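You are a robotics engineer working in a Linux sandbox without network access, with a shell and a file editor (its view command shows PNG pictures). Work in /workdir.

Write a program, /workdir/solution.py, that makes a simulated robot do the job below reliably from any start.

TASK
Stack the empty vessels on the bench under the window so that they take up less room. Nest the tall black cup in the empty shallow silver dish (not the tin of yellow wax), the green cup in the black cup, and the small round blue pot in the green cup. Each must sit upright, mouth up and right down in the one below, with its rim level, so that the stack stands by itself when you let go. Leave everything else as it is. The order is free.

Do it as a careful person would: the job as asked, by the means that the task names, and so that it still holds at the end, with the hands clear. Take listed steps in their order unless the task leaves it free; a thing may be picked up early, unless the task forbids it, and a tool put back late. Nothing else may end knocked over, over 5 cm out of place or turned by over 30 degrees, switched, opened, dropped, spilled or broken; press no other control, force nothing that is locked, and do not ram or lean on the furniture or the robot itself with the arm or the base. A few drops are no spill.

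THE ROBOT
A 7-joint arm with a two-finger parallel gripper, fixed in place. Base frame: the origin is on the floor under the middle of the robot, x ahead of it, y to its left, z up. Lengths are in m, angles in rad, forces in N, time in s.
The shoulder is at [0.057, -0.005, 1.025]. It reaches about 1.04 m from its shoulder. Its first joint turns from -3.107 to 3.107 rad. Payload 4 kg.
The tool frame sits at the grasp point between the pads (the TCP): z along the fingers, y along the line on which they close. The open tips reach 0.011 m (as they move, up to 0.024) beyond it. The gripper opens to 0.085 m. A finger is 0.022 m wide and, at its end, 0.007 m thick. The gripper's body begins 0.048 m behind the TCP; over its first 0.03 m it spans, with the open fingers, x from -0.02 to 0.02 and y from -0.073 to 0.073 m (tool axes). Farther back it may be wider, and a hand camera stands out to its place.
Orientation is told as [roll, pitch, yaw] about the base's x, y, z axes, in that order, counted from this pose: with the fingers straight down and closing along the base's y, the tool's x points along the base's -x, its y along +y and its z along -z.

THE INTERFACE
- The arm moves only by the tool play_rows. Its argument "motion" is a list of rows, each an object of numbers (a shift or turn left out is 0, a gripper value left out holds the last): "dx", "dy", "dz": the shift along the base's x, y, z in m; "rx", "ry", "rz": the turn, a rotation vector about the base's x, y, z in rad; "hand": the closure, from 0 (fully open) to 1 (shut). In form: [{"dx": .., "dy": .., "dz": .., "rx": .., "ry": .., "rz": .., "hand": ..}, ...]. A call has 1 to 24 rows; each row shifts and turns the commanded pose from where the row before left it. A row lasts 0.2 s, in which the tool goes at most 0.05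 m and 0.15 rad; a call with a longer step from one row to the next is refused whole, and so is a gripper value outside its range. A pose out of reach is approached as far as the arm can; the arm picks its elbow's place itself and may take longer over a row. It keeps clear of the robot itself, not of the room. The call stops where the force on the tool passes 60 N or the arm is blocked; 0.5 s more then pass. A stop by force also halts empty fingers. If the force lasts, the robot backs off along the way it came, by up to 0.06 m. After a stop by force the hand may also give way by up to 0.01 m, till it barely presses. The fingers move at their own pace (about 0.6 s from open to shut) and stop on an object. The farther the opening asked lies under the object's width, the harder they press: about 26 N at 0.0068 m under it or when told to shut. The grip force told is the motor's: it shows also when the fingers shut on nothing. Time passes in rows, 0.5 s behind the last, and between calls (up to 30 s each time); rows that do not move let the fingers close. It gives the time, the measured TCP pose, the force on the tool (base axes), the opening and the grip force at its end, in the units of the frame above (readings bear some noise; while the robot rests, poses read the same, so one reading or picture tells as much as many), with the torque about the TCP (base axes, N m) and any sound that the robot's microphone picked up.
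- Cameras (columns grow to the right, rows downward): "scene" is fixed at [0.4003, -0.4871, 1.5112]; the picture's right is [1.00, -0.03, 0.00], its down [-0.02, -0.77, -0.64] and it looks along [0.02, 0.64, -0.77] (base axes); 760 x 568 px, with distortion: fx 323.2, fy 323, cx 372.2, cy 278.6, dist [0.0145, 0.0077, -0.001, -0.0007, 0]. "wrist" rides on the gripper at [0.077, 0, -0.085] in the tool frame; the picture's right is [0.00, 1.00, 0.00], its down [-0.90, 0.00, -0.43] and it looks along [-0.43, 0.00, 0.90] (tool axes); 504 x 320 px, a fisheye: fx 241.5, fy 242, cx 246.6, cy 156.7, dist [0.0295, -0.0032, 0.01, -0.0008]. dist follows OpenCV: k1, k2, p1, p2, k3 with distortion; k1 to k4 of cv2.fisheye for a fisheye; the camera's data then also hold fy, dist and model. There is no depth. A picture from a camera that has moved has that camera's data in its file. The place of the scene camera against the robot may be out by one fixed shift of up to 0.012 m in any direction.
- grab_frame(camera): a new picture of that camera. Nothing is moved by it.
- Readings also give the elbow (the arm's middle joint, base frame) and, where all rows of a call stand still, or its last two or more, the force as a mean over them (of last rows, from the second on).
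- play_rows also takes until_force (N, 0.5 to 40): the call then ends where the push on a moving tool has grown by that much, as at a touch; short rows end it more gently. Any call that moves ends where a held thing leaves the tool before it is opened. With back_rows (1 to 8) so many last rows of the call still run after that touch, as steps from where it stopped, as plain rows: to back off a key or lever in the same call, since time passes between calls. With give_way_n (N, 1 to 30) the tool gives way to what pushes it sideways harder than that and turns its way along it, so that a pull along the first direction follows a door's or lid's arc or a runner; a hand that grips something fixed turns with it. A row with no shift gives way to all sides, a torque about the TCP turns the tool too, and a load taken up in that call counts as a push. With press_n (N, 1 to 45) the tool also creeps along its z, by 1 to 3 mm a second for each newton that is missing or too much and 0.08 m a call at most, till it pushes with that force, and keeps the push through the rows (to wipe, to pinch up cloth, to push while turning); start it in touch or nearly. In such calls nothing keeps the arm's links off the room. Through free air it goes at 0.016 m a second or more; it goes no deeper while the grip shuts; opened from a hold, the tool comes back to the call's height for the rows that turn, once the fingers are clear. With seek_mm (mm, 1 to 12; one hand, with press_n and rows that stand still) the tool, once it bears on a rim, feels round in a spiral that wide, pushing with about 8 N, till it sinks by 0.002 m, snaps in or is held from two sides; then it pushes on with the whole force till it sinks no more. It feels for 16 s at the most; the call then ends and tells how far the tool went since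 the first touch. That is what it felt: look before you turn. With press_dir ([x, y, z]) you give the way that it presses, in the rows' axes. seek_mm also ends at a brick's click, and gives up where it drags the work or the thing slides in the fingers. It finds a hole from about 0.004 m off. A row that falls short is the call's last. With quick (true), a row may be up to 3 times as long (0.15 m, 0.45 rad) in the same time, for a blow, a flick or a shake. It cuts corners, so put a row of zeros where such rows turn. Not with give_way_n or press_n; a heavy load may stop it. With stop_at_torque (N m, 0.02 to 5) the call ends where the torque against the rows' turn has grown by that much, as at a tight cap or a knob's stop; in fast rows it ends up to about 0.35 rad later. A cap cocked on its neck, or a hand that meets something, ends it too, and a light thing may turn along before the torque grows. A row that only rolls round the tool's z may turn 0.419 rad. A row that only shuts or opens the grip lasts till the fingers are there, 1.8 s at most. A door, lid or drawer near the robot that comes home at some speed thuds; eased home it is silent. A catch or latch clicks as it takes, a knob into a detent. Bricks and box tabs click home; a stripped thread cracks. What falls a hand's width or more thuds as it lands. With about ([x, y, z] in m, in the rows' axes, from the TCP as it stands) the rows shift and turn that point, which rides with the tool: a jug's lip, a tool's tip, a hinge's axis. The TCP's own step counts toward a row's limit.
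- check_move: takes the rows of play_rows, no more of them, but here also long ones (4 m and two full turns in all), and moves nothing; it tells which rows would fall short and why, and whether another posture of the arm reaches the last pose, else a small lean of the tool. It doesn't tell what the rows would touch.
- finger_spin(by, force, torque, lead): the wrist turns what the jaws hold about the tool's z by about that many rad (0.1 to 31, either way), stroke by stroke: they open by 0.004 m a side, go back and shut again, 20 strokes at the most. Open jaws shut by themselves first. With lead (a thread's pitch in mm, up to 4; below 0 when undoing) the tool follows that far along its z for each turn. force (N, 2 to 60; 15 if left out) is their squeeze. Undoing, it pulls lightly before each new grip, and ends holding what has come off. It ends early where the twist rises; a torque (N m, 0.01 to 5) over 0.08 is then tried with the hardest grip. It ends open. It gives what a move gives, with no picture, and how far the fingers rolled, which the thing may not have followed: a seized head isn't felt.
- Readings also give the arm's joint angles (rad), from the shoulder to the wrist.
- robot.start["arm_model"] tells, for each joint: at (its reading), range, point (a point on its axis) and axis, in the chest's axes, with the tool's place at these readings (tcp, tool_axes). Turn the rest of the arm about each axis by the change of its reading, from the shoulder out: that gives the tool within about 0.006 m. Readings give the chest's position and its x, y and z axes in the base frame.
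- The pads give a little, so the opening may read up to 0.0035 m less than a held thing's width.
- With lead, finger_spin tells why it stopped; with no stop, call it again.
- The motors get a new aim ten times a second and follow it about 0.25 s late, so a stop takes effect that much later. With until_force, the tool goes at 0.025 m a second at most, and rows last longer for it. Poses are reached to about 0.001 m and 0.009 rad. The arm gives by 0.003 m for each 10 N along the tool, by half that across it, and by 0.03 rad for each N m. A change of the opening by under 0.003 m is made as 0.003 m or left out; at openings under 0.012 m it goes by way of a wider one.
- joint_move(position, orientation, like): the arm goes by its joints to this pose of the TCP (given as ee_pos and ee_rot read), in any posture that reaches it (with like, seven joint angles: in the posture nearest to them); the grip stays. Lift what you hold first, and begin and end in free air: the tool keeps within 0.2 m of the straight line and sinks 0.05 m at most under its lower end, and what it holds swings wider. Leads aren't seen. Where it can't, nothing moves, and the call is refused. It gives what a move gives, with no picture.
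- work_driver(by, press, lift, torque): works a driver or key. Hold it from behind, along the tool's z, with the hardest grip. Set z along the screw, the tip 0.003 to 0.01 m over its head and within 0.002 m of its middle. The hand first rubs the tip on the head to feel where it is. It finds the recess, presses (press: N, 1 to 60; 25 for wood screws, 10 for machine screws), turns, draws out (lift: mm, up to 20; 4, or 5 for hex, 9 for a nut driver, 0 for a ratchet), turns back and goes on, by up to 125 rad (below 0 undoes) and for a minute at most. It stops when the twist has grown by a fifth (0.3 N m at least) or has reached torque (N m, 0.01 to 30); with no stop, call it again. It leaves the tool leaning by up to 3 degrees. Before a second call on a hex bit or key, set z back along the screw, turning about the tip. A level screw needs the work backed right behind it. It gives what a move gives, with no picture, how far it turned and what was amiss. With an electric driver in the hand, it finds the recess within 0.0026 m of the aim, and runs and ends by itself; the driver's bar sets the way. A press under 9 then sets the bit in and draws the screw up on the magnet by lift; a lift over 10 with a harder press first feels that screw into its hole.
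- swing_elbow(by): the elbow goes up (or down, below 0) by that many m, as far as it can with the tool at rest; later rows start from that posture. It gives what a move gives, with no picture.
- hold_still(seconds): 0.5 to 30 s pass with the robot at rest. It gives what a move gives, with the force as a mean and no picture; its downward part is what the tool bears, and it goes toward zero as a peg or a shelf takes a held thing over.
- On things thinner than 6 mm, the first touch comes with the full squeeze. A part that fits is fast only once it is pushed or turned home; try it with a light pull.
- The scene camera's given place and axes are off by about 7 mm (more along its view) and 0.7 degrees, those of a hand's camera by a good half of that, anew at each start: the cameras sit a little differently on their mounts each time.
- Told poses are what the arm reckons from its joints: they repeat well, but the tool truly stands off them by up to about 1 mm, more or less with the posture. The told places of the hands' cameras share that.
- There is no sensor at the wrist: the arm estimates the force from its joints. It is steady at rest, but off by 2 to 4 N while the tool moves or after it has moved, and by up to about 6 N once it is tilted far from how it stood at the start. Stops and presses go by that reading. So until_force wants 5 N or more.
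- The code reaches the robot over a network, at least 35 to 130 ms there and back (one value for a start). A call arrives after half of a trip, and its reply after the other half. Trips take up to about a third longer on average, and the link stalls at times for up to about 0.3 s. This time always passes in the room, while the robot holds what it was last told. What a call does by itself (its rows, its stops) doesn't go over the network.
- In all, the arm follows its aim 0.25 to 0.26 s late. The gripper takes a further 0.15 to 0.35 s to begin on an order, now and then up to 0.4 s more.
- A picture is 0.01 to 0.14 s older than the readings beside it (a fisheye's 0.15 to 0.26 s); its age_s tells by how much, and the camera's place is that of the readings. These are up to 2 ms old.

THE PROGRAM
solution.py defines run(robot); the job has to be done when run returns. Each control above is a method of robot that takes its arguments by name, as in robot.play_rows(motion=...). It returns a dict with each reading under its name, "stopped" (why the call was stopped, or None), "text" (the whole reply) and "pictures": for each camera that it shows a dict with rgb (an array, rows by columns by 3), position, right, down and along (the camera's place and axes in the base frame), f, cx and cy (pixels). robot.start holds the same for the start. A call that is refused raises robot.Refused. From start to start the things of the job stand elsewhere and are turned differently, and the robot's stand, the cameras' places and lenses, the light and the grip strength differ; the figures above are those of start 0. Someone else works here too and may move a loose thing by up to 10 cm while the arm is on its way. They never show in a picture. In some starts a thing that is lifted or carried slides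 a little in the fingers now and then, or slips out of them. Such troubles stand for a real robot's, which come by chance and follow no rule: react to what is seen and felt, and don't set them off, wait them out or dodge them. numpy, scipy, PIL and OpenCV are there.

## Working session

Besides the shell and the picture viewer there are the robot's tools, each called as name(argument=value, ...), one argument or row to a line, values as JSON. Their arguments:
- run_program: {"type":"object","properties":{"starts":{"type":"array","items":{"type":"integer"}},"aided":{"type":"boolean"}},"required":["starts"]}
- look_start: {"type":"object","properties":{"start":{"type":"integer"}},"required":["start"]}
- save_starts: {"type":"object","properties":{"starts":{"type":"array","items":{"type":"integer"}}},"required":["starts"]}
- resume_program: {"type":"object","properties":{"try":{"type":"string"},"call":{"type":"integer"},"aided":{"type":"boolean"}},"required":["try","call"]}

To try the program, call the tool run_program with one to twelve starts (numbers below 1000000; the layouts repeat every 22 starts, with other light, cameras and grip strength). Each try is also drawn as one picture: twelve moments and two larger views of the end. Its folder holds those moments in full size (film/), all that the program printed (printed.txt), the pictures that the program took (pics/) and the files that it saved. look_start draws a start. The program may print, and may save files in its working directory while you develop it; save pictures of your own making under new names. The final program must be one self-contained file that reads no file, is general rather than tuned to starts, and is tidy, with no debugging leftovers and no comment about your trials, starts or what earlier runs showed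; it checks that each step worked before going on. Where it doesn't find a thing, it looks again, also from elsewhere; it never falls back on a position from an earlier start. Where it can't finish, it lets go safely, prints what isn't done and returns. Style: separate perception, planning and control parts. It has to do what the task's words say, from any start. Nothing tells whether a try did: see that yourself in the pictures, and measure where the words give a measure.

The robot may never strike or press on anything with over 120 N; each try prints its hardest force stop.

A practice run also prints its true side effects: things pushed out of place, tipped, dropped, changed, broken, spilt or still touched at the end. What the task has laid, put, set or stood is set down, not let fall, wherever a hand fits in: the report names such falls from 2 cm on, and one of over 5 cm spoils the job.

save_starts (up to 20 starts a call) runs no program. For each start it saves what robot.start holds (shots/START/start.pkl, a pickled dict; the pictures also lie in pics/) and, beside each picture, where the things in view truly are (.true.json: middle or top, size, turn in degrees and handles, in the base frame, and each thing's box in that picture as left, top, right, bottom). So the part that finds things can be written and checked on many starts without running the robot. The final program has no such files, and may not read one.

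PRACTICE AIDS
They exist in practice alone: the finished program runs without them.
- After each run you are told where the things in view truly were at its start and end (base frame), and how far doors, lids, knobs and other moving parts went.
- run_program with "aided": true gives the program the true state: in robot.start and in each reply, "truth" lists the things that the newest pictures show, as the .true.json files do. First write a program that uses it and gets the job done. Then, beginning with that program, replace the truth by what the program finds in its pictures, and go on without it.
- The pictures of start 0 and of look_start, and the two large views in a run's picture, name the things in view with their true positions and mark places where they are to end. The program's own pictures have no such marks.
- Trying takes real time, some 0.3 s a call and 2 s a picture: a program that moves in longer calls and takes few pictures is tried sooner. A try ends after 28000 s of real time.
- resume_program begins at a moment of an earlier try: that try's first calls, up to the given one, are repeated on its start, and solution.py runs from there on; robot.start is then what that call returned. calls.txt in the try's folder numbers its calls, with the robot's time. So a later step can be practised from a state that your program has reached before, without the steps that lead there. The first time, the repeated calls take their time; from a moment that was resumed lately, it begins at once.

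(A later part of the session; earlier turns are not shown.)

View /workdir/dev/a.png

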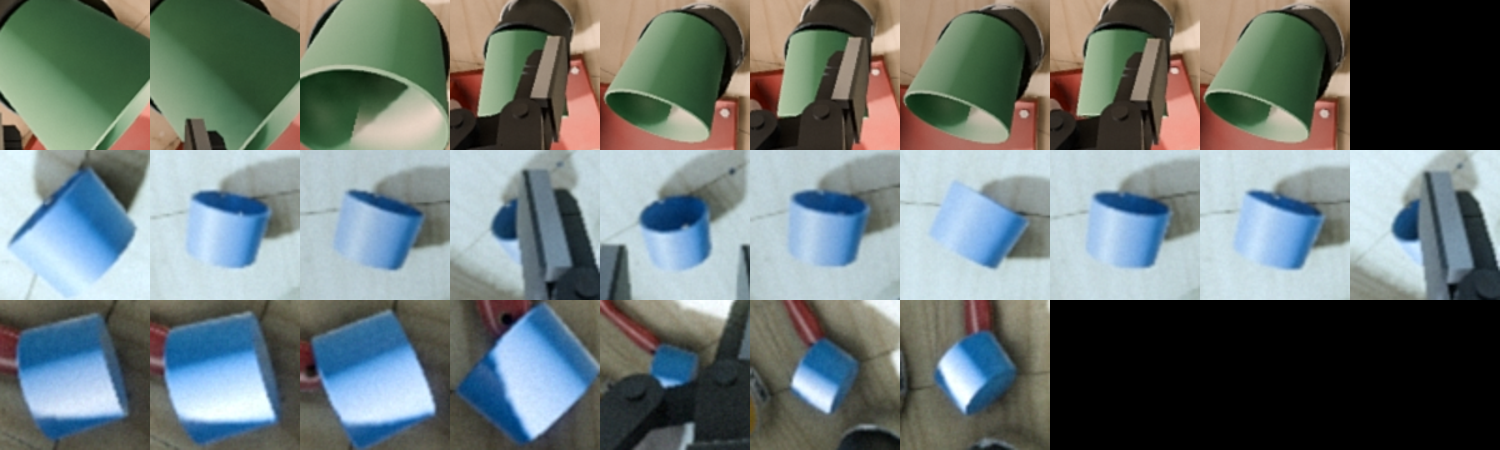

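```bash
cd /workdir && wc -l dev/main.py && sed -n 1,520p dev/main.py
```

```text
1008 dev/main.py
"""Nest the black cup in the silver dish, the green cup in the black cup and the blue pot in the green cup.

Each vessel is found by its round rim and its colour, pinched by the wall, carried low, lowered into the one
below until the arm feels it arrive, let go, and then looked at again to see that it sits there. A vessel that
was moved or has slipped is looked for anew, and a cup that has fallen on its side is stood up again.
Lengths are in m and angles in rad, in the robot's base frame unless tool axes are named.
"""
import contextlib
import itertools
import math
from collections import namedtuple
from dataclasses import dataclass, replace

import cv2
import numpy as np
from scipy import ndimage
from scipy.optimize import minimize
from scipy.signal import fftconvolve
from scipy.spatial.transform import Rotation

UP = np.array([0.0, 0.0, 1.0])
SHOULDER = np.array([0.057, -0.005, 1.025])
BENCH_Z = 0.9
FINGER_TIP = 0.024      # how far the nearly shut fingers reach beyond the TCP


@dataclass(frozen=True)
class Vessel:
    label: str
    colour: str
    coloured: float         # the share of its mouth that shows this colour even in sunlight, or with the pot in it
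    height: float
    radius: float           # outside, at the rim
    wall: float
    taper: float = 0.0      # the radius lost for each m below the rim
    bite: float = 0.0       # how far below the rim the finger tips take the wall
    seat: float = 0.0       # the height of its foot over the bench when it is right down in the stack
    play: float = 0.0       # how much higher than that the fingers may have to let it go
    aside: float = 0.0      # how far off the middle it goes in, to leave room for the outer finger
    release: float = 0.015  # the opening that lets it go
    lugs: bool = False      # two screw lugs face each other inside the rim
    twist: float = 0.0      # the turn that frees it where it hangs up in the one below, neither being quite round

    @property
    def foot_radius(self):
        return self.radius - self.taper * self.height

    @property
    def standing(self):
        """The height of its rim while it stands on the bench."""
        return BENCH_Z + self.height

    @property
    def nested(self):
        """The height of its rim in the stack."""
        return self.standing + self.seat

    @property
    def lying(self):
        """The height of its middle while it lies on its side."""
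        return BENCH_Z + (self.radius + self.foot_radius) / 2


DISH = Vessel("silver dish", "silver", coloured=0.85, height=0.036, radius=0.0542, wall=0.001)
BLACK = Vessel("black cup", "black", coloured=0.55, height=0.110, radius=0.055, wall=0.003, taper=0.085,
               bite=0.020, seat=0.004, play=0.010)
GREEN = Vessel("green cup", "green", coloured=0.3, height=0.090, radius=0.052, wall=0.003, taper=0.1,
               bite=0.015, seat=0.024, play=0.022, twist=0.165)
BLUE = Vessel("blue pot", "blue", coloured=0.45, height=0.045, radius=0.033, wall=0.003,
              bite=0.012, seat=0.0285, play=0.022, aside=0.005, release=0.010, lugs=True)
VESSELS = (DISH, BLACK, GREEN, BLUE)    # from the bottom of the stack to its top


def heading(angle):
    return np.stack([np.cos(angle), np.sin(angle), np.zeros_like(angle)], -1)


def bearing(point):
    """The direction of a point as seen from the shoulder."""
    return math.atan2(point[1] - SHOULDER[1], point[0] - SHOULDER[0])


def apart(a, b):
    """The level distance between points."""
    return np.linalg.norm(np.asarray(a)[..., :2] - np.asarray(b)[..., :2], axis=-1)


def at_height(points, z):
    points = np.asarray(points)[..., :2]
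    return np.concatenate([points, np.full(points.shape[:-1] + (1,), z)], -1)


def ramp(value, zero, one):
    return np.clip((value - zero) / (one - zero), 0.0, 1.0)


# ------------------------------------------------------------------------------------------ perception

CELL = 0.002                                    # of the level maps on which rims are searched
AREA = ((-0.15, -0.75), (0.95, 0.85))           # the corners of what the arm can reach
SPOKES = heading(np.linspace(0, 2 * math.pi, 120, endpoint=False))
PROFILE_STEP = 0.00025
PROFILE = np.arange(-48, 49) * PROFILE_STEP     # offsets across a rim
COLUMN = SHOULDER - np.linspace(0.025, 0.265, 25)[:, None, None] * UP + 0.02 * SPOKES[::15]    # the robot's own

Lying = namedtuple("Lying", "score middle direction")   # the direction is from the foot to the mouth


class View:
    """A picture with its camera: tells the colour at points of the room, and which of them it shows."""

    def __init__(self, picture, hand=None, height_error=0.0):
        self.rgb = cv2.GaussianBlur(np.asarray(picture["rgb"], np.float32), (0, 0), 0.7)
        self.origin = np.array(picture["position"], float) - height_error * UP
        u, _, v = np.linalg.svd(np.array([picture[k] for k in ("right", "down", "along")], float))
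        self.axes = u @ v
        self.focal = np.array([picture["f"], picture.get("fy", picture["f"])])
        self.middle = np.array([picture["cx"], picture["cy"]])
        self.dist = np.array(picture.get("dist", [0.0] * 5), float)
        self.fisheye = picture.get("model") == "fisheye"
        self.hand = hand        # (TCP, tool axes, opening) if the fingers are in the picture
        self.held = None        # (vessel, rim centre) if they hold one
        self.cast = np.ones(3)  # the tint that it gives to white

    def sample(self, points):
        pixels, shown = self._project(points)
        rows, columns = self.rgb.shape[:2]
        shown &= (pixels > 1).all(-1) & (pixels < [columns - 2, rows - 2]).all(-1)
        if self.hand:
            shown &= ~self._behind_fingers(points - self.origin)
        if self.held:
            shown &= ~self._behind_held(points - self.origin)
        return cv2.remap(self.rgb, pixels.astype(np.float32), None, cv2.INTER_LINEAR), shown

    def colour_cast(self):
        """The tint that the robot's white column has in this picture."""
        image, shown = self.sample(COLUMN)
        white = image[shown & (image.max(-1) < 245) & (image.min(-1) > 60)]
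        return np.median(white / white.mean(1, keepdims=True), 0) if len(white) > 10 else np.ones(3)

    def _project(self, points):
        x, y, z = np.moveaxis((points - self.origin) @ self.axes.T, -1, 0)
        across = np.hypot(x, y) + 1e-9
        angle, k = np.arctan2(across, z), self.dist
        if self.fisheye:
            gain = angle * np.polyval([k[3], k[2], k[1], k[0], 1], angle ** 2) / across
            u, v = x * gain, y * gain
        else:
            a, b = x / np.maximum(z, 1e-3), y / np.maximum(z, 1e-3)
            square = a * a + b * b
            gain = np.polyval([k[4], k[1], k[0], 1], square)
            u = a * gain + 2 * k[2] * a * b + k[3] * (square + 2 * a * a)
            v = b * gain + 2 * k[3] * a * b + k[2] * (square + 2 * b * b)
        return np.stack([u, v], -1) * self.focal + self.middle, angle < 1.08

    def _behind_fingers(self, rays):
        """Tests the rays against the outline of the fingers and their links, on the plane of their sides."""
        tcp, axes, opening = self.hand
        eye, rays = (self.origin - tcp) @ axes, rays @ axes
        length = (0.011 - eye[0]) / np.minimum(rays[..., 0], -1e-6)
        y = np.abs(eye[1] + length * rays[..., 1]) - opening / 2
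        z = eye[2] + length * rays[..., 2]
        fingers = (z < 0.029) & (y > -0.006) & (y < 0.020)
        links = (z < -0.014) & (y < 0.027 - 0.6 * z)
        return fingers | links

    def _behind_held(self, rays):
        vessel, rim = self.held
        hidden = np.zeros(rays.shape[:-1], bool)
        for depth in np.linspace(0, vessel.height, 6):
            crossing = self.origin + rays * (rim[2] - depth - self.origin[2]) / rays[..., 2:]
            hidden |= apart(crossing, rim) < vessel.radius - vessel.taper * depth + 0.003
        return hidden


def likeness(image, cast, colour, pale=0.0):
    """How well each pixel has the named colour, from 0 to 1; with pale up to 1, also where sunlight bleaches it."""
    image = np.minimum(image / cast, 255 / cast.max())
    r, g, b = np.moveaxis(image, -1, 0)
    level = image.max(-1) + 20
    if colour == "red":
        return ramp((r - g) / level, 0.1, 0.18) * ramp((g - b) / np.maximum(r - g, 1), 0.6, 0.35)
    green = ramp((g - np.maximum(r, b) - 4) / level + 0.06 * pale, 0.02, 0.1)
    if colour == "green":
        return green
    blue = ramp((b - g) / level + 0.05 * pale, 0.08, 0.18) * ramp((b - r) / level + 0.05 * pale, 0.2, 0.35)
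    if colour == "blue":
        return blue
    plain, warmth = (1 - green) * (1 - blue), (r - b) / level
    if colour == "black":
        dark = np.maximum(ramp(level, 130, 85) * ramp(warmth, 0.4, 0.25), ramp(level, 80, 60))
        return plain * np.maximum(dark, pale * ramp(level, 250, 200) * ramp(warmth, 0.26, 0.12))
    return plain * ramp(level, 75, 105) * ramp(warmth, 0.14, 0.06)


def level_grid(low, high, cell=CELL):
    return np.stack(np.meshgrid(np.arange(low[0], high[0], cell), np.arange(low[1], high[1], cell)), -1)


def rim_map(view, vessel, grid, z, least_shown=0.8, by_colour=True):
    """Scores each cell, up to 1, as the centre of the vessel's rim at the height z.

    The score is the share of the rim along which edges run with it, lowered where the mouth has another
    colour and where less than least_shown of the rim is in view.
    """
    image, shown = view.sample(at_height(grid, z))
    shown = ndimage.binary_erosion(shown).astype(np.float32)
    gx, gy = (cv2.Sobel(image, cv2.CV_32F, *order, scale=1 / 8) for order in ((1, 0), (0, 1)))
    xx, yy, xy = (cv2.GaussianBlur(g.mean(-1) * shown, (0, 0), 0.7) for g in (gx * gx, gy * gy, gx * gy))
    weight = shown / (xx + yy + 4.0)

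    size = int(vessel.radius / CELL) + 4
    x, y = np.meshgrid(*[np.arange(-size, size + 1) * CELL] * 2)
    radius, angle = np.hypot(x, y), np.arctan2(y, x)
    ring = np.exp(-0.5 * ((radius - vessel.radius + vessel.wall / 2) / 0.0015) ** 2)
    ring /= ring.sum()
    score = (fftconvolve((xx - yy) * weight, ring * np.cos(2 * angle), "same")
             + fftconvolve(2 * xy * weight, ring * np.sin(2 * angle), "same"))
    score /= np.maximum(fftconvolve(shown, ring, "same"), least_shown)
    if by_colour:
        mouth = (radius < 0.9 * vessel.radius).astype(np.float32)
        coloured = fftconvolve(likeness(image, view.cast, vessel.colour) * shown, mouth, "same")
        score *= ramp(coloured / np.maximum(fftconvolve(shown, mouth, "same"), 10) / vessel.coloured, 0.35, 1.0)
    return score


def peak(scores, grid, z):
    cell = np.unravel_index(np.argmax(scores), scores.shape)
    return float(scores[cell]), at_height(grid[cell], z)


def spot_rim(view, vessel, near, within, **options):
    """The best (score, centre) for a rim at the height of a point and within a distance of it."""
    margin = within + vessel.radius + 0.012
    grid = level_grid(near[:2] - margin, near[:2] + margin)
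    scores = rim_map(view, vessel, grid, near[2], **options)
    return peak(np.where(apart(grid, near) <= within, scores, -1.0), grid, near[2])


def best_rims(views, hints, grid, worth, least):
    """The best rim over a least score for each vessel; hints, by vessel and height, weigh in."""
    best = {}
    for view, ((vessel, z), hint) in itertools.product(views, hints.items()):
        scores = rim_map(view, vessel, grid, z) * worth
        rating, rim = peak(np.where(scores > least, scores + 0.4 * hint, 0), grid, z)
        if rating > best.get(vessel, (0,))[0]:
            best[vessel] = rating, rim
    return {vessel: rim for vessel, (_, rim) in best.items()}


def fit_rim(view, vessel, centre, unknowns=3):
    """The centre of the level rim that best fits the edges in the picture; the unknowns are x, y and the height."""
    centre = np.array(centre, float)
    spokes, half_wall = np.arange(len(SPOKES)), round(vessel.wall / 2 / PROFILE_STEP)
    trials = np.array(list(itertools.product(range(-4, 5), repeat=unknowns)))
    for step in (0.0012, 0.0008, 0.0004, 0.0002):
        points = centre + (vessel.radius - vessel.wall / 2) * SPOKES
        image, shown = view.sample(points[:, None] + PROFILE[:, None] * SPOKES[:, None])
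        edges = np.linalg.norm(np.gradient(image, axis=1), axis=-1) * shown
        if vessel is GREEN:     # once nested, its rim lies right beside the black one
            edges *= 0.1 + 0.9 * np.roll(likeness(image, view.cast, vessel.colour), 5, 1)
        edges = np.sqrt(edges / (edges.max(1, keepdims=True) + 0.5))
        edges = ndimage.gaussian_filter1d(edges, max(step / PROFILE_STEP / 2, 1), axis=1)

        # The rim's inner edge is the clearer one on the camera's side, its outer edge on the far side.
        rays = points - view.origin
        facing = ((SPOKES - vessel.taper * UP) * rays).sum(1, keepdims=True) < 0
        inner, outer = np.roll(edges, half_wall, 1), np.roll(edges, -half_wall, 1)
        match = np.where(facing, inner + 0.6 * outer, outer + 0.6 * inner)

        # How each unknown moves the centre, and with it the rim along each spoke; height is along the line of sight.
        moves = np.array([(1, 0, 0), (0, 1, 0), 2 * (centre - view.origin) / (centre - view.origin)[2]])[:unknowns]
        effects = moves @ SPOKES.T - np.outer(moves[:, 2], (rays * SPOKES).sum(1) / rays[:, 2])
        index = np.clip((step * trials @ effects - PROFILE[0]) / PROFILE_STEP, 0, len(PROFILE) - 1.01)
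        whole, part = index.astype(int), index % 1
        scores = (match[spokes, whole] * (1 - part) + match[spokes, whole + 1] * part).sum(1)
        centre += step * trials[np.argmax(scores)] @ moves
    return centre


def lug_direction(view, vessel, centre):
    """The direction of the line through the two white lugs inside a rim."""
    radii = vessel.radius - np.linspace(0.0045, 0.0085, 9)
    image, shown = view.sample(centre + radii[:, None] * SPOKES[:, None])
    white = image.min(-1).mean(1)
    spots = (white - ndimage.grey_opening(white, 9, mode="wrap")) * shown.all(1)
    x, y, _ = SPOKES[np.argmax(spots.reshape(2, -1).sum(0))]
    return math.atan2(y, x)


def outline_on_side(vessel, middle, direction, eye):
    """Points round both ends of a vessel that lies on its side, cast from the eye onto the level of its middle."""
    along, across = heading(direction), heading(direction + math.pi / 2)
    axis, normal = along + vessel.taper * UP, UP - vessel.taper * along
    circle = SPOKES[::5, :1] * across + SPOKES[::5, 1:2] * normal
    rays = middle - eye + np.vstack([vessel.height / 2 * axis + vessel.radius * circle,
                                     -vessel.height / 2 * axis + vessel.foot_radius * circle])
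    return (eye + rays * (middle[2] - eye[2]) / rays[:, 2:])[:, :2]


def fit_outline(view, vessel, cells):
    """Fits the outline of the lying vessel to a patch of cells; the score is the share that both have in common."""
    patch = cv2.convexHull(cells.astype(np.float32))

    def misfit(place):
        points = outline_on_side(vessel, at_height(place, vessel.lying), 10 * place[2], view.origin)
        outline = cv2.convexHull(points.astype(np.float32))
        shared = cv2.intersectConvexConvex(1000 * patch, 1000 * outline)[0] / 1e6
        return 1 - shared / (cv2.contourArea(patch) + cv2.contourArea(outline) - shared)

    simplex = np.vstack([np.zeros(3), np.diag([0.005, 0.005, 0.02])])
    guesses = [np.append(cells.mean(0), direction / 10) for direction in np.arange(8) * math.pi / 4]
    fit = min((minimize(misfit, guess, method="Nelder-Mead", options={"initial_simplex": guess + simplex})
               for guess in guesses), key=lambda result: result.fun)
    return Lying(1 - fit.fun, at_height(fit.x, vessel.lying), 10 * fit.x[2])


def spot_lying(views, vessel, near, within):
    """The patch of the vessel's colour near a point that best has its outline as it lies on its side."""
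    grid, fits = level_grid(near - within, near + within), [Lying(0.0, None, None)]
    for view, pale in itertools.product(views, (0.0, 0.5, 1.0)):
        image, shown = view.sample(at_height(grid, vessel.lying))
        coloured = (likeness(image, view.cast, vessel.colour, pale) > 0.4) & shown
        labels, _ = ndimage.label(ndimage.binary_opening(coloured, iterations=3))
        sizes = np.bincount(labels.ravel()) * CELL ** 2 / (2 * vessel.radius * vessel.height)
        fits += [fit_outline(view, vessel, grid[labels == i]) for i in np.flatnonzero((sizes > 0.7) & (sizes < 2.5))]
    return max(fits, key=lambda fit: fit.score)


class MixerMap:
    """Where the mixer's red base plate lies. Its column, paddle, head and handle all stand over it."""

    CELL, PLATE_Z, INSET = 0.01, BENCH_Z + 0.02, 0.045

    def __init__(self):
        self.grid = level_grid(*AREA, self.CELL)
        self.red, self.seen = np.zeros((2,) + self.grid.shape[:2])
        self.outside = np.ones(self.grid.shape[:2])

    def add(self, view):
        image, shown = view.sample(at_height(self.grid, self.PLATE_Z))
        self.red += likeness(image, view.cast, "red") * shown
        self.seen += shown
        red = ndimage.binary_opening(self.red > 0.3 * self.seen, np.ones((4, 4)))
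        labels, count = ndimage.label(red)
        plate = np.zeros(red.shape, np.uint8)
        for label in range(1, count + 1):
            cells = np.argwhere(labels == label)[:, ::-1]
            if len(cells) * self.CELL ** 2 > 0.008:
                cv2.fillConvexPoly(plate, cv2.convexHull(cells.astype(np.int32)), 1)
        if plate.any():
            self.outside = self.CELL * (ndimage.distance_transform_edt(1 - plate)
                                        - ndimage.distance_transform_edt(plate))

    def distance(self, points):
        """The level distance of points from the mixer's tall parts."""
        cells = (points[:, :2] - AREA[0]) / self.CELL
        return ndimage.map_coordinates(self.outside, cells.T[::-1], order=1, mode="nearest") + self.INSET


# -------------------------------------------------------------------------------------------- planning

FINGERS_DOWN = np.diag([-1.0, 1.0, -1.0])
RING, RING_Z = 0.31, 1.22       # the arc round the shoulder, clear of the bench's things, for looking round
BEARINGS = (-0.9, 1.5)          # that arc's ends
CLUTTER_Z = BENCH_Z + 0.02      # the top of the flat things that lie about
WRIST_REACH = 0.72              # from the shoulder to the last of the hand's spheres
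WRIST_ANGLES = np.linspace(-2.8, -0.5, 24)      # of the last joint; they keep the camera away from the mixer
SAFE_SIDE = -1.2                # a vessel that slips falls towards the fingers: this way, from straight out,
                                # lies the free bench rather than its edge or the stack
HAND_SPHERES = np.array([       # x, y, z in tool axes, and radius: fingers, links, body, cameras, wrist
    (0, 0.022, 0.008, 0.015), (0, -0.022, 0.008, 0.015), (0, 0.04, -0.04, 0.03), (0, -0.04, -0.04, 0.03),
    (0, 0, -0.09, 0.05), (0.077, 0, -0.095, 0.03), (0.06, 0, -0.2, 0.05), (0, 0, -0.305, 0.05)])


@dataclass(frozen=True)
class Pose:
    """The tool pointing down, turned by yaw, and leaning about its x as a tapered wall does."""
    position: np.ndarray
    yaw: float
    lean: float = 0.0

    @property
    def axes(self):
        return Rotation.from_euler("xyz", [-self.lean, 0, self.yaw]).as_matrix() @ FINGERS_DOWN

    def at_height(self, z):
        return replace(self, position=at_height(self.position, z))

    def shifted(self, shift):
        return replace(self, position=self.position + shift)

    def turned(self, angle, about):
        """Turned about the upright line through a point."""
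        lever = Rotation.from_rotvec(angle * UP).apply(self.position - about)
        return replace(self, position=about + lever, yaw=self.yaw + angle)


@dataclass(frozen=True)
class Grip:
    """The tool's yaw, and which of the two walls on the fingers' line they take: +1 or -1 along the tool's y."""
    yaw: float
    wall: int

    @property
    def side(self):
        """The direction from the vessel's middle to the fingers."""
        return self.wall * heading(self.yaw + math.pi / 2)


def yaw_for(point, wrist_angle):
    return bearing(point) + wrist_angle + math.pi


def ring_pose(direction, z=RING_Z, wrist_angle=-math.pi / 2):
    position = at_height(SHOULDER, z) + RING * heading(direction)
    return Pose(position, yaw_for(position, wrist_angle))


def pinch_pose(vessel, rim, grip):
    """The pose with one finger on either side of the wall of a vessel whose rim's centre is given."""
    pose = Pose(rim, grip.yaw, grip.wall * vessel.taper)
    radius = vessel.radius - vessel.wall - vessel.taper * vessel.bite
    return pose.shifted(radius * grip.side - vessel.bite * UP - FINGER_TIP * pose.axes[:, 2])


def look_pose(vessel, rim, grip):
    """A pose over the pinch from which the hand's camera shows the whole rim."""
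    return pinch_pose(vessel, rim, grip).at_height(max(rim[2] + 0.11, BENCH_Z + 0.18))


def crowding(pose, mixer, others):
    """Grows as the hand and forearm come too near to the mixer, to the other vessels or to full stretch."""
    centres = pose.position + HAND_SPHERES[:, :3] @ pose.axes.T
    stretch = max(np.linalg.norm(centres[-1] - SHOULDER) - WRIST_REACH, 0)
    forearm = centres[-1] - np.outer([0.08, 0.16], heading(bearing(centres[-1])))
    centres, radii = np.vstack([centres, forearm]), np.append(HAND_SPHERES[:, 3], [0.05, 0.05])
    lacking = [0.05 + radii - mixer.distance(centres)]
    for vessel, rim in others.items():
        gap = np.hypot(np.maximum(apart(centres, rim) - vessel.radius, 0), np.maximum(centres[:, 2] - rim[2], 0))
        lacking.append(0.02 + radii - gap)
    return float(np.sum((np.maximum(lacking, 0) / 0.01) ** 2) + (stretch / 0.003) ** 2)


def best_grip(vessel, rim, wall, mixer, others, lugs=None, failed=()):
    """The (cost, grip) with most room for the hand, on the safe side, off the lugs and unlike those that failed."""
    others = {v: r for v, r in others.items() if apart(r, rim) > 0.04}
    options = []
    for wrist_angle in WRIST_ANGLES:
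        grip = Grip(yaw_for(rim, wrist_angle), wall)
        cost = (crowding(pinch_pose(vessel, rim, grip), mixer, others)
                + crowding(look_pose(vessel, rim + 0.01 * UP, grip), mixer, {})
                + 2 - 2 * grip.side @ heading(bearing(rim) + SAFE_SIDE)
                + 2 * sum(grip.side @ other.side > 0.92 for other in failed))
        if lugs is not None and abs(grip.side @ heading(lugs)) > math.cos(0.85):
            cost += 100
        options.append((cost, grip))
    return min(options, key=lambda option: option[0])


def swing(start, goal, tuck):
    """Poses along a swing round the shoulder, drawn in by tuck on the way."""
    ends = [(apart(p.position, SHOULDER), bearing(p.position), p.position[2], p.yaw, p.lean) for p in (start, goal)]
    poses = []
    for share in np.linspace(0, 1, 30):
        reach, direction, z, yaw, lean = np.array(ends).T @ [1 - share, share]
        reach = max(reach - tuck * math.sin(math.pi * share) ** 0.6, min(reach, RING - 0.02))
        poses.append(Pose(at_height(SHOULDER, z) + reach * heading(direction), yaw, lean))
    return poses


def clear_height(pose, others, load):
    """The lowest height of the TCP at which the hand and its load pass over what is below or near them."""
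    parts = [(sphere[:3], sphere[3], sphere[3]) for sphere in HAND_SPHERES]
    if load:
        vessel, hold = load
        parts.append((hold, vessel.radius, vessel.height))
    heights = []
    for place, radius, hang in parts:
        offset = pose.axes @ place
        tops = [rim[2] for v, rim in others.items() if apart(pose.position + offset, rim) < radius + v.radius + 0.04]
        heights.append(max([CLUTTER_Z, *tops]) + 0.02 + hang - offset[2])
    return max(heights)


def route(start, goal, mixer, others, load=None):
    """The shortest way round the mixer, no higher than it has to be, so that nothing can fall far.

    The load is the held vessel with the centre of its rim in tool axes.
    """
    def lengths(poses):
        positions = np.array([p.position for p in poses])
        return np.append(0, np.cumsum(apart(positions[1:], positions[:-1])))

    def cost(poses):
        return np.mean([crowding(p, mixer, {}) for p in poses]) + 5 * lengths(poses)[-1]

    way = min((swing(start, goal, tuck) for tuck in np.arange(0, 0.2, 0.015)), key=cost)
    lowest = min(start.position[2], goal.position[2])
    needs = np.array([max(clear_height(p, others, load), lowest) for p in way])
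    needs[[0, -1]] = np.maximum(needs[[0, -1]], [start.position[2], goal.position[2]])
    along = lengths(way)
    heights = (needs - 2.5 * np.abs(along[:, None] - along)).max(1)
    return [p.at_height(z) for p, z in zip(way, heights)] + [goal]


def overhead_pose(point):
    """A pose from which the hand's camera looks down on a point, past the fingers."""
    yaw = yaw_for(point, -math.pi / 2)
    return Pose(point + 0.15 * UP + 0.06 * heading(yaw), yaw)


def over_foot(vessel, lying):
    """The pose in which the parted finger tips straddle a lying vessel beside its foot, and its lowest edge."""
    along = heading(lying.direction)
    pivot = at_height(lying.middle - (vessel.height / 2 - vessel.taper * vessel.foot_radius) * along, BENCH_Z)
    wrist_angle = (lying.direction - bearing(pivot) + 3.0) % math.pi - 3.0
    return Pose(pivot + 0.006 * along + (2 * vessel.foot_radius + 0.014) * UP, yaw_for(pivot, wrist_angle)), pivot
```

```bash
cd /workdir && sed -n 520,1020p dev/main.py
```

```text
def tipping_arc(pose, pivot, along):
    """Poses that roll a lying vessel, on which the finger tips bear, over the lowest edge of its foot."""
    corner = 0.011 * along - 0.021 * UP     # where they touch it, from the TCP
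    lever, axis = pose.position + corner - pivot, np.cross(along, UP)
    return [replace(pose, position=pivot + Rotation.from_rotvec(angle * axis).apply(lever) - corner)
            for angle in np.linspace(0.1, 1.0, 10)]


# --------------------------------------------------------------------------------------------- control

OPENING = 0.03          # wide enough to straddle a wall, narrow enough to enter the pot
STRADDLE = 0.05         # the opening at which the finger tips keep a lying cup from rolling aside
CLEAR, SURE, FAINT, LIKELY = 0.75, 0.66, 0.5, 0.33      # rim scores
LYING = 0.88                                            # outline score
WITHIN = 0.03           # rims that are seen closer together than this are one over the other
ROUNDS = 20
ROW = ("dx", "dy", "dz", "rx", "ry", "rz")


class Setback(Exception):
    """A step went wrong in a way that trying it again may mend."""


class Stuck(Exception):
    """The job can't go on."""


class Arm:
    """Moves the tool through poses and keeps the newest reading."""

    def __init__(self, robot):
        self.robot, self.reading = robot, robot.start

    @property
    def position(self):
        return np.array(self.reading["ee_pos"], float)

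    @property
    def axes(self):
        return Rotation.from_euler("xyz", self.reading["ee_rot"]).as_matrix() @ FINGERS_DOWN

    @property
    def opening(self):
        return self.reading["finger_gap"]

    @property
    def wrist_angle(self):
        return self.reading["joint angles"][6]

    @property
    def pose(self):
        """The present pose, with the yaw counted on as the last joint has turned."""
        roll, _, yaw = self.reading["ee_rot"]
        expected = yaw_for(self.position, self.wrist_angle)
        return Pose(self.position, expected + math.remainder(yaw - expected, 2 * math.pi), -roll)

    @property
    def pinching(self):
        return 0.0012 < self.opening < 0.013

    def follow(self, poses, step=0.035, opening=None, slack=0.08, **guards):
        """Goes through the poses at an even pace, to within the slack; gives why it was stopped, or None."""
        knots = np.array([[*p.position, p.yaw, p.lean] for p in [self.pose, *poses]])
        changes = np.diff(knots, axis=0)
        effort = np.maximum(np.linalg.norm(changes[:, :3], axis=1) / step,
                            np.linalg.norm(changes[:, 3:], axis=1) / 0.125)
        progress = np.append(0, np.cumsum(effort + 1e-9))
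        marks = np.linspace(0, progress[-1], math.ceil(progress[-1]) + 1)[1:]
        aims = np.array([np.interp(marks, progress, column) for column in knots.T]).T
        position, axes = self.position, self.axes
        for first in range(0, len(aims), 24):
            rows = []
            for aim in aims[first:first + 24]:
                pose = Pose(aim[:3], *aim[3:])
                turn = Rotation.from_matrix(pose.axes @ axes.T).as_rotvec()
                turn *= min(1.0, 0.149 / (np.linalg.norm(turn) + 1e-9))
                row = dict(zip(ROW, map(float, [*(pose.position - position), *turn])))
                rows.append(row if opening is None else {**row, "hand": 1 - opening / 0.085})
                position, axes = pose.position, Rotation.from_rotvec(turn).as_matrix() @ axes
            self.reading = self.robot.play_rows(motion=rows, **guards)
            if self.reading["stopped"]:
                break
            if np.linalg.norm(self.position - position) > slack:
                raise Setback("the arm fell short")
        return self.reading["stopped"]

    def move(self, poses, **options):
        """Goes through free air."""
        stopped = self.follow(poses, **options)
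        if stopped:
            raise Setback(stopped)

    def feel(self, pose):
        """Goes slowly towards a pose; tells whether something was touched on the way."""
        return self.follow([pose], step=0.008, slack=0.008, until_force=6) is not None

    def untwist(self):
        """Takes the twist out of the upper arm, with the tool in place, so that no joint runs into its limit."""
        if abs(self.reading["joint angles"][2]) > 0.4:
            direction = bearing(self.position)
            with contextlib.suppress(self.robot.Refused):
                self.reading = self.robot.joint_move(
                    position=self.reading["ee_pos"], orientation=self.reading["ee_rot"],
                    like=[direction, 0.0, 0.0, 1.3, 0.0, 1.84, self.pose.yaw - direction - math.pi])

    def bear(self, force):
        """Presses along the fingers on what they touch."""
        self.reading = self.robot.play_rows(motion=[{}] * 4, press_n=force)

    def grip(self, opening):
        self.reading = self.robot.play_rows(motion=[{"hand": 1 - opening / 0.085}])
        if abs(self.opening - opening) > (0.013 if opening == 0 else 0.004):
            self.wait(0.6)

    def wait(self, seconds):
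        self.reading = self.robot.hold_still(seconds=seconds)

    def picture(self, camera):
        return self.robot.grab_frame(camera=camera)["pictures"][camera]


class Job:
    """Looks, picks, places and checks, and keeps what is known of the bench."""

    def __init__(self, robot):
        self.arm = Arm(robot)
        self.mixer = MixerMap()
        self.stack = [DISH]         # what is nested so far, from the bottom
        self.rims = {}              # vessel: the centre of its rim, as last seen
        self.measured = {}          # vessel: the close picture that gave its rim, while that still holds
        self.height_errors = []     # how much too high the hand's camera has seen standing rims
        self.cast = None            # that camera's tint, from its first picture
        self.tried = []             # the grips tried since one last held
        self.held = None            # the vessel in the fingers
        self.hold = None            # the centre of its rim, in tool axes
        self.taken_at = None        # the pose in which it was pinched
        self.wall = None            # which wall was pinched

    # Looking

    @property
    def height_error(self):
        return float(np.median(self.height_errors)) if self.height_errors else 0.0

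    @property
    def held_rim(self):
        return self.arm.position + self.arm.axes @ self.hold

    def view(self):
        """A new picture from the hand's camera."""
        arm = self.arm
        view = View(arm.picture("wrist"), (arm.position, arm.axes, arm.opening), self.height_error)
        if self.cast is None:
            self.cast = view.colour_cast()
        view.cast = self.cast
        return view

    def heights(self, vessel):
        """The heights at which the vessel's rim may be: where it was last seen or left, or on the bench."""
        last = self.rims[vessel][2] if vessel in self.rims else vessel.standing
        return [last, vessel.standing] if last > vessel.standing + 0.008 else [last]

    def survey(self, wanted, misses=()):
        """Finds vessels roughly: where the fixed camera suggests, or else along the whole bench.

        Misses are places where a close look has shown nothing; they count for less.
        """
        grid = level_grid(*AREA)
        worth = (apart(grid, SHOULDER) > 0.22) & (apart(grid, SHOULDER) < 0.74)
        for place in misses:
            worth = worth * np.where(apart(grid, place) < 0.04, 0.7, 1.0)
        scene = View(self.arm.picture("scene"))
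        hints, directions = {}, []
        for vessel in wanted:
            for z in self.heights(vessel):
                scores = rim_map(scene, vessel, grid, z) * worth
                hints[vessel, z] = ndimage.maximum_filter(scores, round(0.07 / CELL))
                directions.append(bearing(peak(scores, grid, z)[1]))
        for first, last in (np.clip([min(directions), max(directions) + 0.1], *BEARINGS), BEARINGS):
            views = self.sweep(first, last)
            clear = best_rims(views, hints, grid, worth, CLEAR)
            self.rims.update(clear)
            missing = [vessel for vessel in wanted if vessel not in clear]
            if not missing:
                return
        faint = best_rims(views, hints, grid, worth, FAINT)
        for vessel in missing:
            if vessel in self.rims and self.stand_up(vessel, views):
                continue
            if vessel not in faint:
                raise Stuck(f"can't find the {vessel.label}")
            self.rims[vessel] = faint[vessel]

    def sweep(self, first, last):
        """Takes pictures along the ring between two bearings, and maps the mixer from them."""
        arm, views = self.arm, []
        self.travel(ring_pose(first, arm.position[2], arm.wrist_angle))
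        for direction in np.linspace(first, last, math.ceil((last - first) / 0.36) + 1):
            self.travel(ring_pose(direction))
            views.append(self.view())
            self.mixer.add(views[-1])
        arm.untwist()
        return views

    def glance(self, vessel, least=SURE):
        """Looks for the vessel round where it was; keeps what was seen and tells whether it could be measured."""
        view, expected = self.view(), self.rims[vessel]
        sightings = [spot_rim(view, vessel, at_height(expected, z), 0.13) for z in self.heights(vessel)]
        score, rough = sightings[0]
        if score < SURE or apart(rough, expected) > 0.025:
            score, rough = max(sightings, key=lambda sighting: sighting[0])
        if score < LIKELY:
            return False
        self.rims[vessel] = rough
        rim = fit_rim(view, vessel, rough, unknowns=2 if vessel is DISH else 3)
        if max(score, spot_rim(view, vessel, rim, 0.004)[0]) < least:
            return False
        if rough[2] == vessel.standing and rim[2] - vessel.standing < (0.012 if self.height_errors else 0.02):
            if vessel in (BLACK, GREEN):    # their rims tell their distance best
                self.height_errors.append(self.height_error + rim[2] - vessel.standing)
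            rim[2] = vessel.standing
        self.rims[vessel], self.measured[vessel] = rim, view
        return True

    def inspect(self, vessel):
        """Measures the vessel from above; follows it if it was moved, and searches anew if it is gone."""
        misses = []
        while True:
            for _ in range(4):
                expected = self.rims[vessel]
                self.travel(look_pose(vessel, expected, self.choose_grip(vessel)))
                measured = self.glance(vessel)
                if apart(self.rims[vessel], expected) < 0.02:
                    break
            if not measured:
                self.travel(overhead_pose(self.rims[vessel]))
            if measured or self.glance(vessel):
                return
            if len(misses) == 3:
                raise Stuck(f"can't make out the {vessel.label}")
            misses.append(self.rims[vessel])
            self.survey([vessel], misses)

    def check_hold(self):
        """Measures how the held vessel hangs; gives the picture, in which it then masks what lies behind."""
        vessel, view = self.held, self.view()
        if not self.arm.pinching:
            raise Setback(f"the {vessel.label} slipped out")
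        score, rim = spot_rim(view, vessel, self.held_rim, 0.014, least_shown=0.4, by_colour=False)
        if score < FAINT:
            raise Setback(f"the {vessel.label} hangs askew")
        rim = fit_rim(view, vessel, rim)
        self.hold = (rim - self.arm.position) @ self.arm.axes
        view.held = (vessel, rim)
        return view

    def sits_in(self, vessel, target):
        """Whether the vessel, whose level rim was just measured, stands right down in the target."""
        view, rim = self.measured[vessel], self.rims[vessel]
        if apart(rim, self.rims[target]) > WITHIN or not -0.012 < rim[2] - vessel.nested < vessel.play:
            return False
        if target is not DISH:
            return True
        view.held = (vessel, rim)   # the dish's floor is too thin to tell by height: its rim must show round the foot
        return spot_rim(view, DISH, at_height(rim, DISH.standing), 0.01, least_shown=0.25, by_colour=False)[0] >= LIKELY

    # Moving

    def others(self, vessel):
        return {v: rim for v, rim in self.rims.items() if v is not vessel}

    def place_in_stack(self, vessel):
        """Where the vessel's rim belongs."""
        return at_height(self.rims[self.stack[-1]], vessel.nested)

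    def choose_grip(self, vessel, lugs=None):
        """The best grip where the vessel stands, on a wall that also suits the stack if it has yet to go there."""
        def option(wall):
            cost, grip = best_grip(vessel, self.rims[vessel], wall, self.mixer, self.others(vessel), lugs, self.tried)
            if vessel not in self.stack:
                cost += self.grip_over_stack(vessel, wall)[0]
            return cost, grip
        return min(option(1), option(-1), key=lambda entry: entry[0])[1]

    def grip_over_stack(self, vessel, wall):
        return best_grip(vessel, self.place_in_stack(vessel), wall, self.mixer, self.others(vessel))

    def travel(self, goal):
        load = (self.held, self.hold) if self.held else None
        way = route(self.arm.pose, goal, self.mixer, self.others(self.held), load)
        self.arm.move(way, step=0.028 if load else 0.04, opening=None if load else OPENING)

    def pick(self, vessel):
        """Pinches the vessel's wall and lifts it a little."""
        arm, rim = self.arm, self.rims[vessel]
        grip = self.choose_grip(vessel, lug_direction(self.measured[vessel], vessel, rim) if vessel.lugs else None)
        self.tried.append(grip)
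        pinch = pinch_pose(vessel, rim, grip)
        arm.move([look_pose(vessel, rim, grip), pinch.shifted(-0.05 * pinch.axes[:, 2])])
        if not self.glance(vessel, FAINT) or apart(self.rims[vessel], rim) > 0.02:
            raise Setback(f"the {vessel.label} is not where it was")
        pinch = pinch_pose(vessel, self.rims[vessel], grip)
        arm.move([pinch.shifted(-(vessel.bite + 0.012) * pinch.axes[:, 2])])
        if arm.feel(pinch) and arm.position[2] > pinch.position[2] + 0.003:
            raise Setback(f"the fingers met the rim of the {vessel.label}")
        arm.grip(0.0)
        if not arm.pinching:
            raise Setback(f"the fingers missed the {vessel.label}")
        self.held, self.taken_at, self.wall = vessel, pinch, grip.wall
        self.hold = (self.rims[vessel] - arm.position) @ arm.axes
        arm.move([pinch.shifted(0.02 * UP)], step=0.012)
        self.check_hold()
        if FINGER_TIP - self.hold[2] < 0.005:
            raise Setback(f"the {vessel.label} slid to the finger tips")
        self.tried.clear()

    def holding_pose(self, rim, grip):
        """The pose that brings the held vessel's rim there, upright."""
        pose = Pose(rim, grip.yaw, grip.wall * self.held.taper)
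        return pose.shifted(-pose.axes @ self.hold)

    def line_up(self, target):
        """Brings the held vessel just over the target's mouth; gives the pose that seats it."""
        vessel, expected = self.held, at_height(self.rims[target], target.nested)
        _, grip = self.grip_over_stack(vessel, self.wall)
        self.travel(self.holding_pose(expected + (vessel.height + 0.022) * UP, grip))
        view = self.check_hold()
        score, rim = spot_rim(view, target, expected, 0.012, least_shown=0.3, by_colour=False)
        if score < FAINT:
            self.measured.clear()
            raise Setback(f"the {target.label} is not where it was")
        rim = fit_rim(view, target, rim, unknowns=2)
        self.rims[target] = (rim + expected) / 2 if apart(rim, expected) < 0.005 else rim
        return self.holding_pose(self.place_in_stack(vessel) - vessel.aside * grip.side, grip)

    def place(self, target):
        """Lowers the held vessel into the target until it bears, and lets go."""
        arm, vessel = self.arm, self.held
        for _ in range(3):
            seated = self.line_up(target)
            above = seated.at_height(arm.position[2])
            arm.move([above])
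            touched = arm.feel(seated.shifted(-0.015 * UP))
            if not arm.pinching:
                raise Setback(f"the {vessel.label} slipped out")
            if touched and arm.position[2] - seated.position[2] < vessel.play:
                break
            arm.move([above], step=0.015)
        else:
            raise Setback(f"the {vessel.label} does not go into the {target.label}")
        if vessel.twist:
            self.settle(vessel, arm.pose.shifted(0.004 * UP), self.rims[target])
        self.let_go(vessel, self.place_in_stack(vessel))

    def settle(self, vessel, pose, rim):
        """Twists the vessel down until the fingers, at a pose just over the rim below, no longer find its wall."""
        arm = self.arm
        for _ in range(7):
            arm.grip(vessel.release)
            arm.move([pose])
            arm.grip(0.0)
            if not arm.pinching:
                return
            arm.move([p.shifted(0.003 * UP) for p in (pose, pose.turned(vessel.twist, rim))], step=0.003)
        raise Setback(f"the {vessel.label} does not go right down")

    def work_down(self, vessel):
        """Settles a vessel that seems to stand proud in the stack."""
        arm, seated = self.arm, at_height(self.rims[vessel], vessel.nested)
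        pose = pinch_pose(vessel, seated + (vessel.bite + 0.004) * UP, self.choose_grip(vessel))
        arm.move([pose.shifted(0.03 * UP)])
        if arm.feel(pose):
            raise Setback(f"the fingers met the rim of the {vessel.label}")
        self.settle(vessel, pose, seated)
        self.let_go(vessel, seated)

    def let_go(self, vessel, rim):
        """Opens the fingers a little and draws them out upwards; the vessel's rim is then expected there."""
        arm = self.arm
        arm.grip(vessel.release)
        self.held, self.rims[vessel] = None, rim
        arm.move([arm.pose.at_height(max(arm.position[2] + 0.03, rim[2] + 0.09))], step=0.02)

    def stand_up(self, vessel, views):
        """Rights the vessel if it lies on its side near where it was, by bearing on it and rolling it over its foot.

        Tells whether it was found so, with room for the hand.
        """
        arm = self.arm
        lying = spot_lying(views, vessel, self.rims[vessel], 0.3)
        if lying.score < LYING or not 0.25 < apart(lying.middle, SHOULDER) < 0.72:
            return False
        self.travel(overhead_pose(lying.middle))
        view = self.view()
        upright, _ = spot_rim(view, vessel, at_height(lying.middle, vessel.standing), 0.04)
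        lying = spot_lying([view], vessel, lying.middle, 0.15)
        if upright >= CLEAR or lying.score < LYING:
            return False
        along = heading(lying.direction)
        pose, pivot = over_foot(vessel, lying)
        if max(crowding(p, self.mixer, self.others(vessel)) for p in tipping_arc(pose, pivot, along)) > 40:
            return False
        self.rims[vessel] = at_height(pivot - vessel.foot_radius * along, vessel.standing)
        arm.move([pose.at_height(arm.position[2]), pose.shifted(0.02 * UP)], opening=STRADDLE)
        if arm.feel(pose.shifted(-0.012 * UP)):
            arm.bear(10)
            arm.move(tipping_arc(arm.pose, pivot, along), step=0.003, press_n=10)
            arm.move([arm.pose.shifted(-0.05 * along)], step=0.006)
        arm.move([arm.pose.at_height(BENCH_Z + 0.2)], step=0.02)
        return True

    def recover(self):
        """Ends with an empty hand above the bench; a vessel that is still held is set down where it stood."""
        arm, vessel = self.arm, self.held
        if vessel is None:
            arm.grip(OPENING)
            arm.move([arm.pose.at_height(max(arm.position[2], BENCH_Z + 0.18))], step=0.02)
            return
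        if arm.pinching:
            if apart(arm.position, self.taken_at.position) > 0.01:
                self.travel(self.taken_at.shifted(0.02 * UP))
            arm.feel(self.taken_at.shifted(-0.005 * UP))
        self.let_go(vessel, self.resting_place(vessel))
        arm.wait(1.0)

    def resting_place(self, vessel):
        """Where the rim comes to rest if the vessel leaves the fingers here: in the stack or on the bench."""
        rim, nested = self.held_rim, self.place_in_stack(vessel)
        return nested if apart(rim, nested) < WITHIN else at_height(rim, vessel.standing)

    # The job

    def check_stack(self):
        """Measures the top of the stack, which may have been moved as a whole or knocked apart."""
        *lower, top = self.stack
        self.inspect(top)
        before = dict(self.rims)
        self.rims.update({v: at_height(self.rims[top], self.rims[v][2]) for v in lower})
        if lower and not self.sits_in(top, lower[-1]):
            self.stack, self.rims, self.measured = lower, before, {}

    def advance(self):
        """Takes the next step: counts the next vessel as nested if it is seen to be, and else puts it in."""
        target, vessel = self.stack[-1], VESSELS[len(self.stack)]
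        if target not in self.measured:
            return self.check_stack()
        self.inspect(vessel)
        rim = self.rims[vessel]
        if self.sits_in(vessel, target):
            if vessel.twist and rim[2] > vessel.nested + 0.004:
                self.work_down(vessel)
            self.stack.append(vessel)
        elif apart(rim, self.rims[target]) < WITHIN and rim[2] < target.nested + vessel.bite:
            raise Stuck(f"the {vessel.label} sits askew where the fingers can't take it again")
        else:
            self.pick(vessel)
            self.place(target)

    def do(self):
        for _ in range(ROUNDS):
            try:
                if len(self.rims) < len(VESSELS):
                    self.survey(VESSELS)
                self.advance()
            except Setback as setback:
                print(f"Trying again: {setback}.")
                self.recover()
            if len(self.stack) == len(VESSELS):
                return
        raise Stuck("too many setbacks")

    def withdraw(self):
        self.recover()
        self.travel(ring_pose(bearing(self.arm.position), self.arm.position[2], self.arm.wrist_angle))


def run(robot):
    job = Job(robot)
    try:
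        job.do()
    except (Stuck, Setback, robot.Refused) as trouble:
        print(f"Stopping: {trouble}.")
    try:
        job.withdraw()
    except (Setback, robot.Refused) as trouble:
        print(f"The hand could not withdraw: {trouble}.")
    for target, vessel in zip(VESSELS, VESSELS[1:]):
        print(f"{'Done' if vessel in job.stack else 'Not done'}: the {vessel.label} in the {target.label}.")
```

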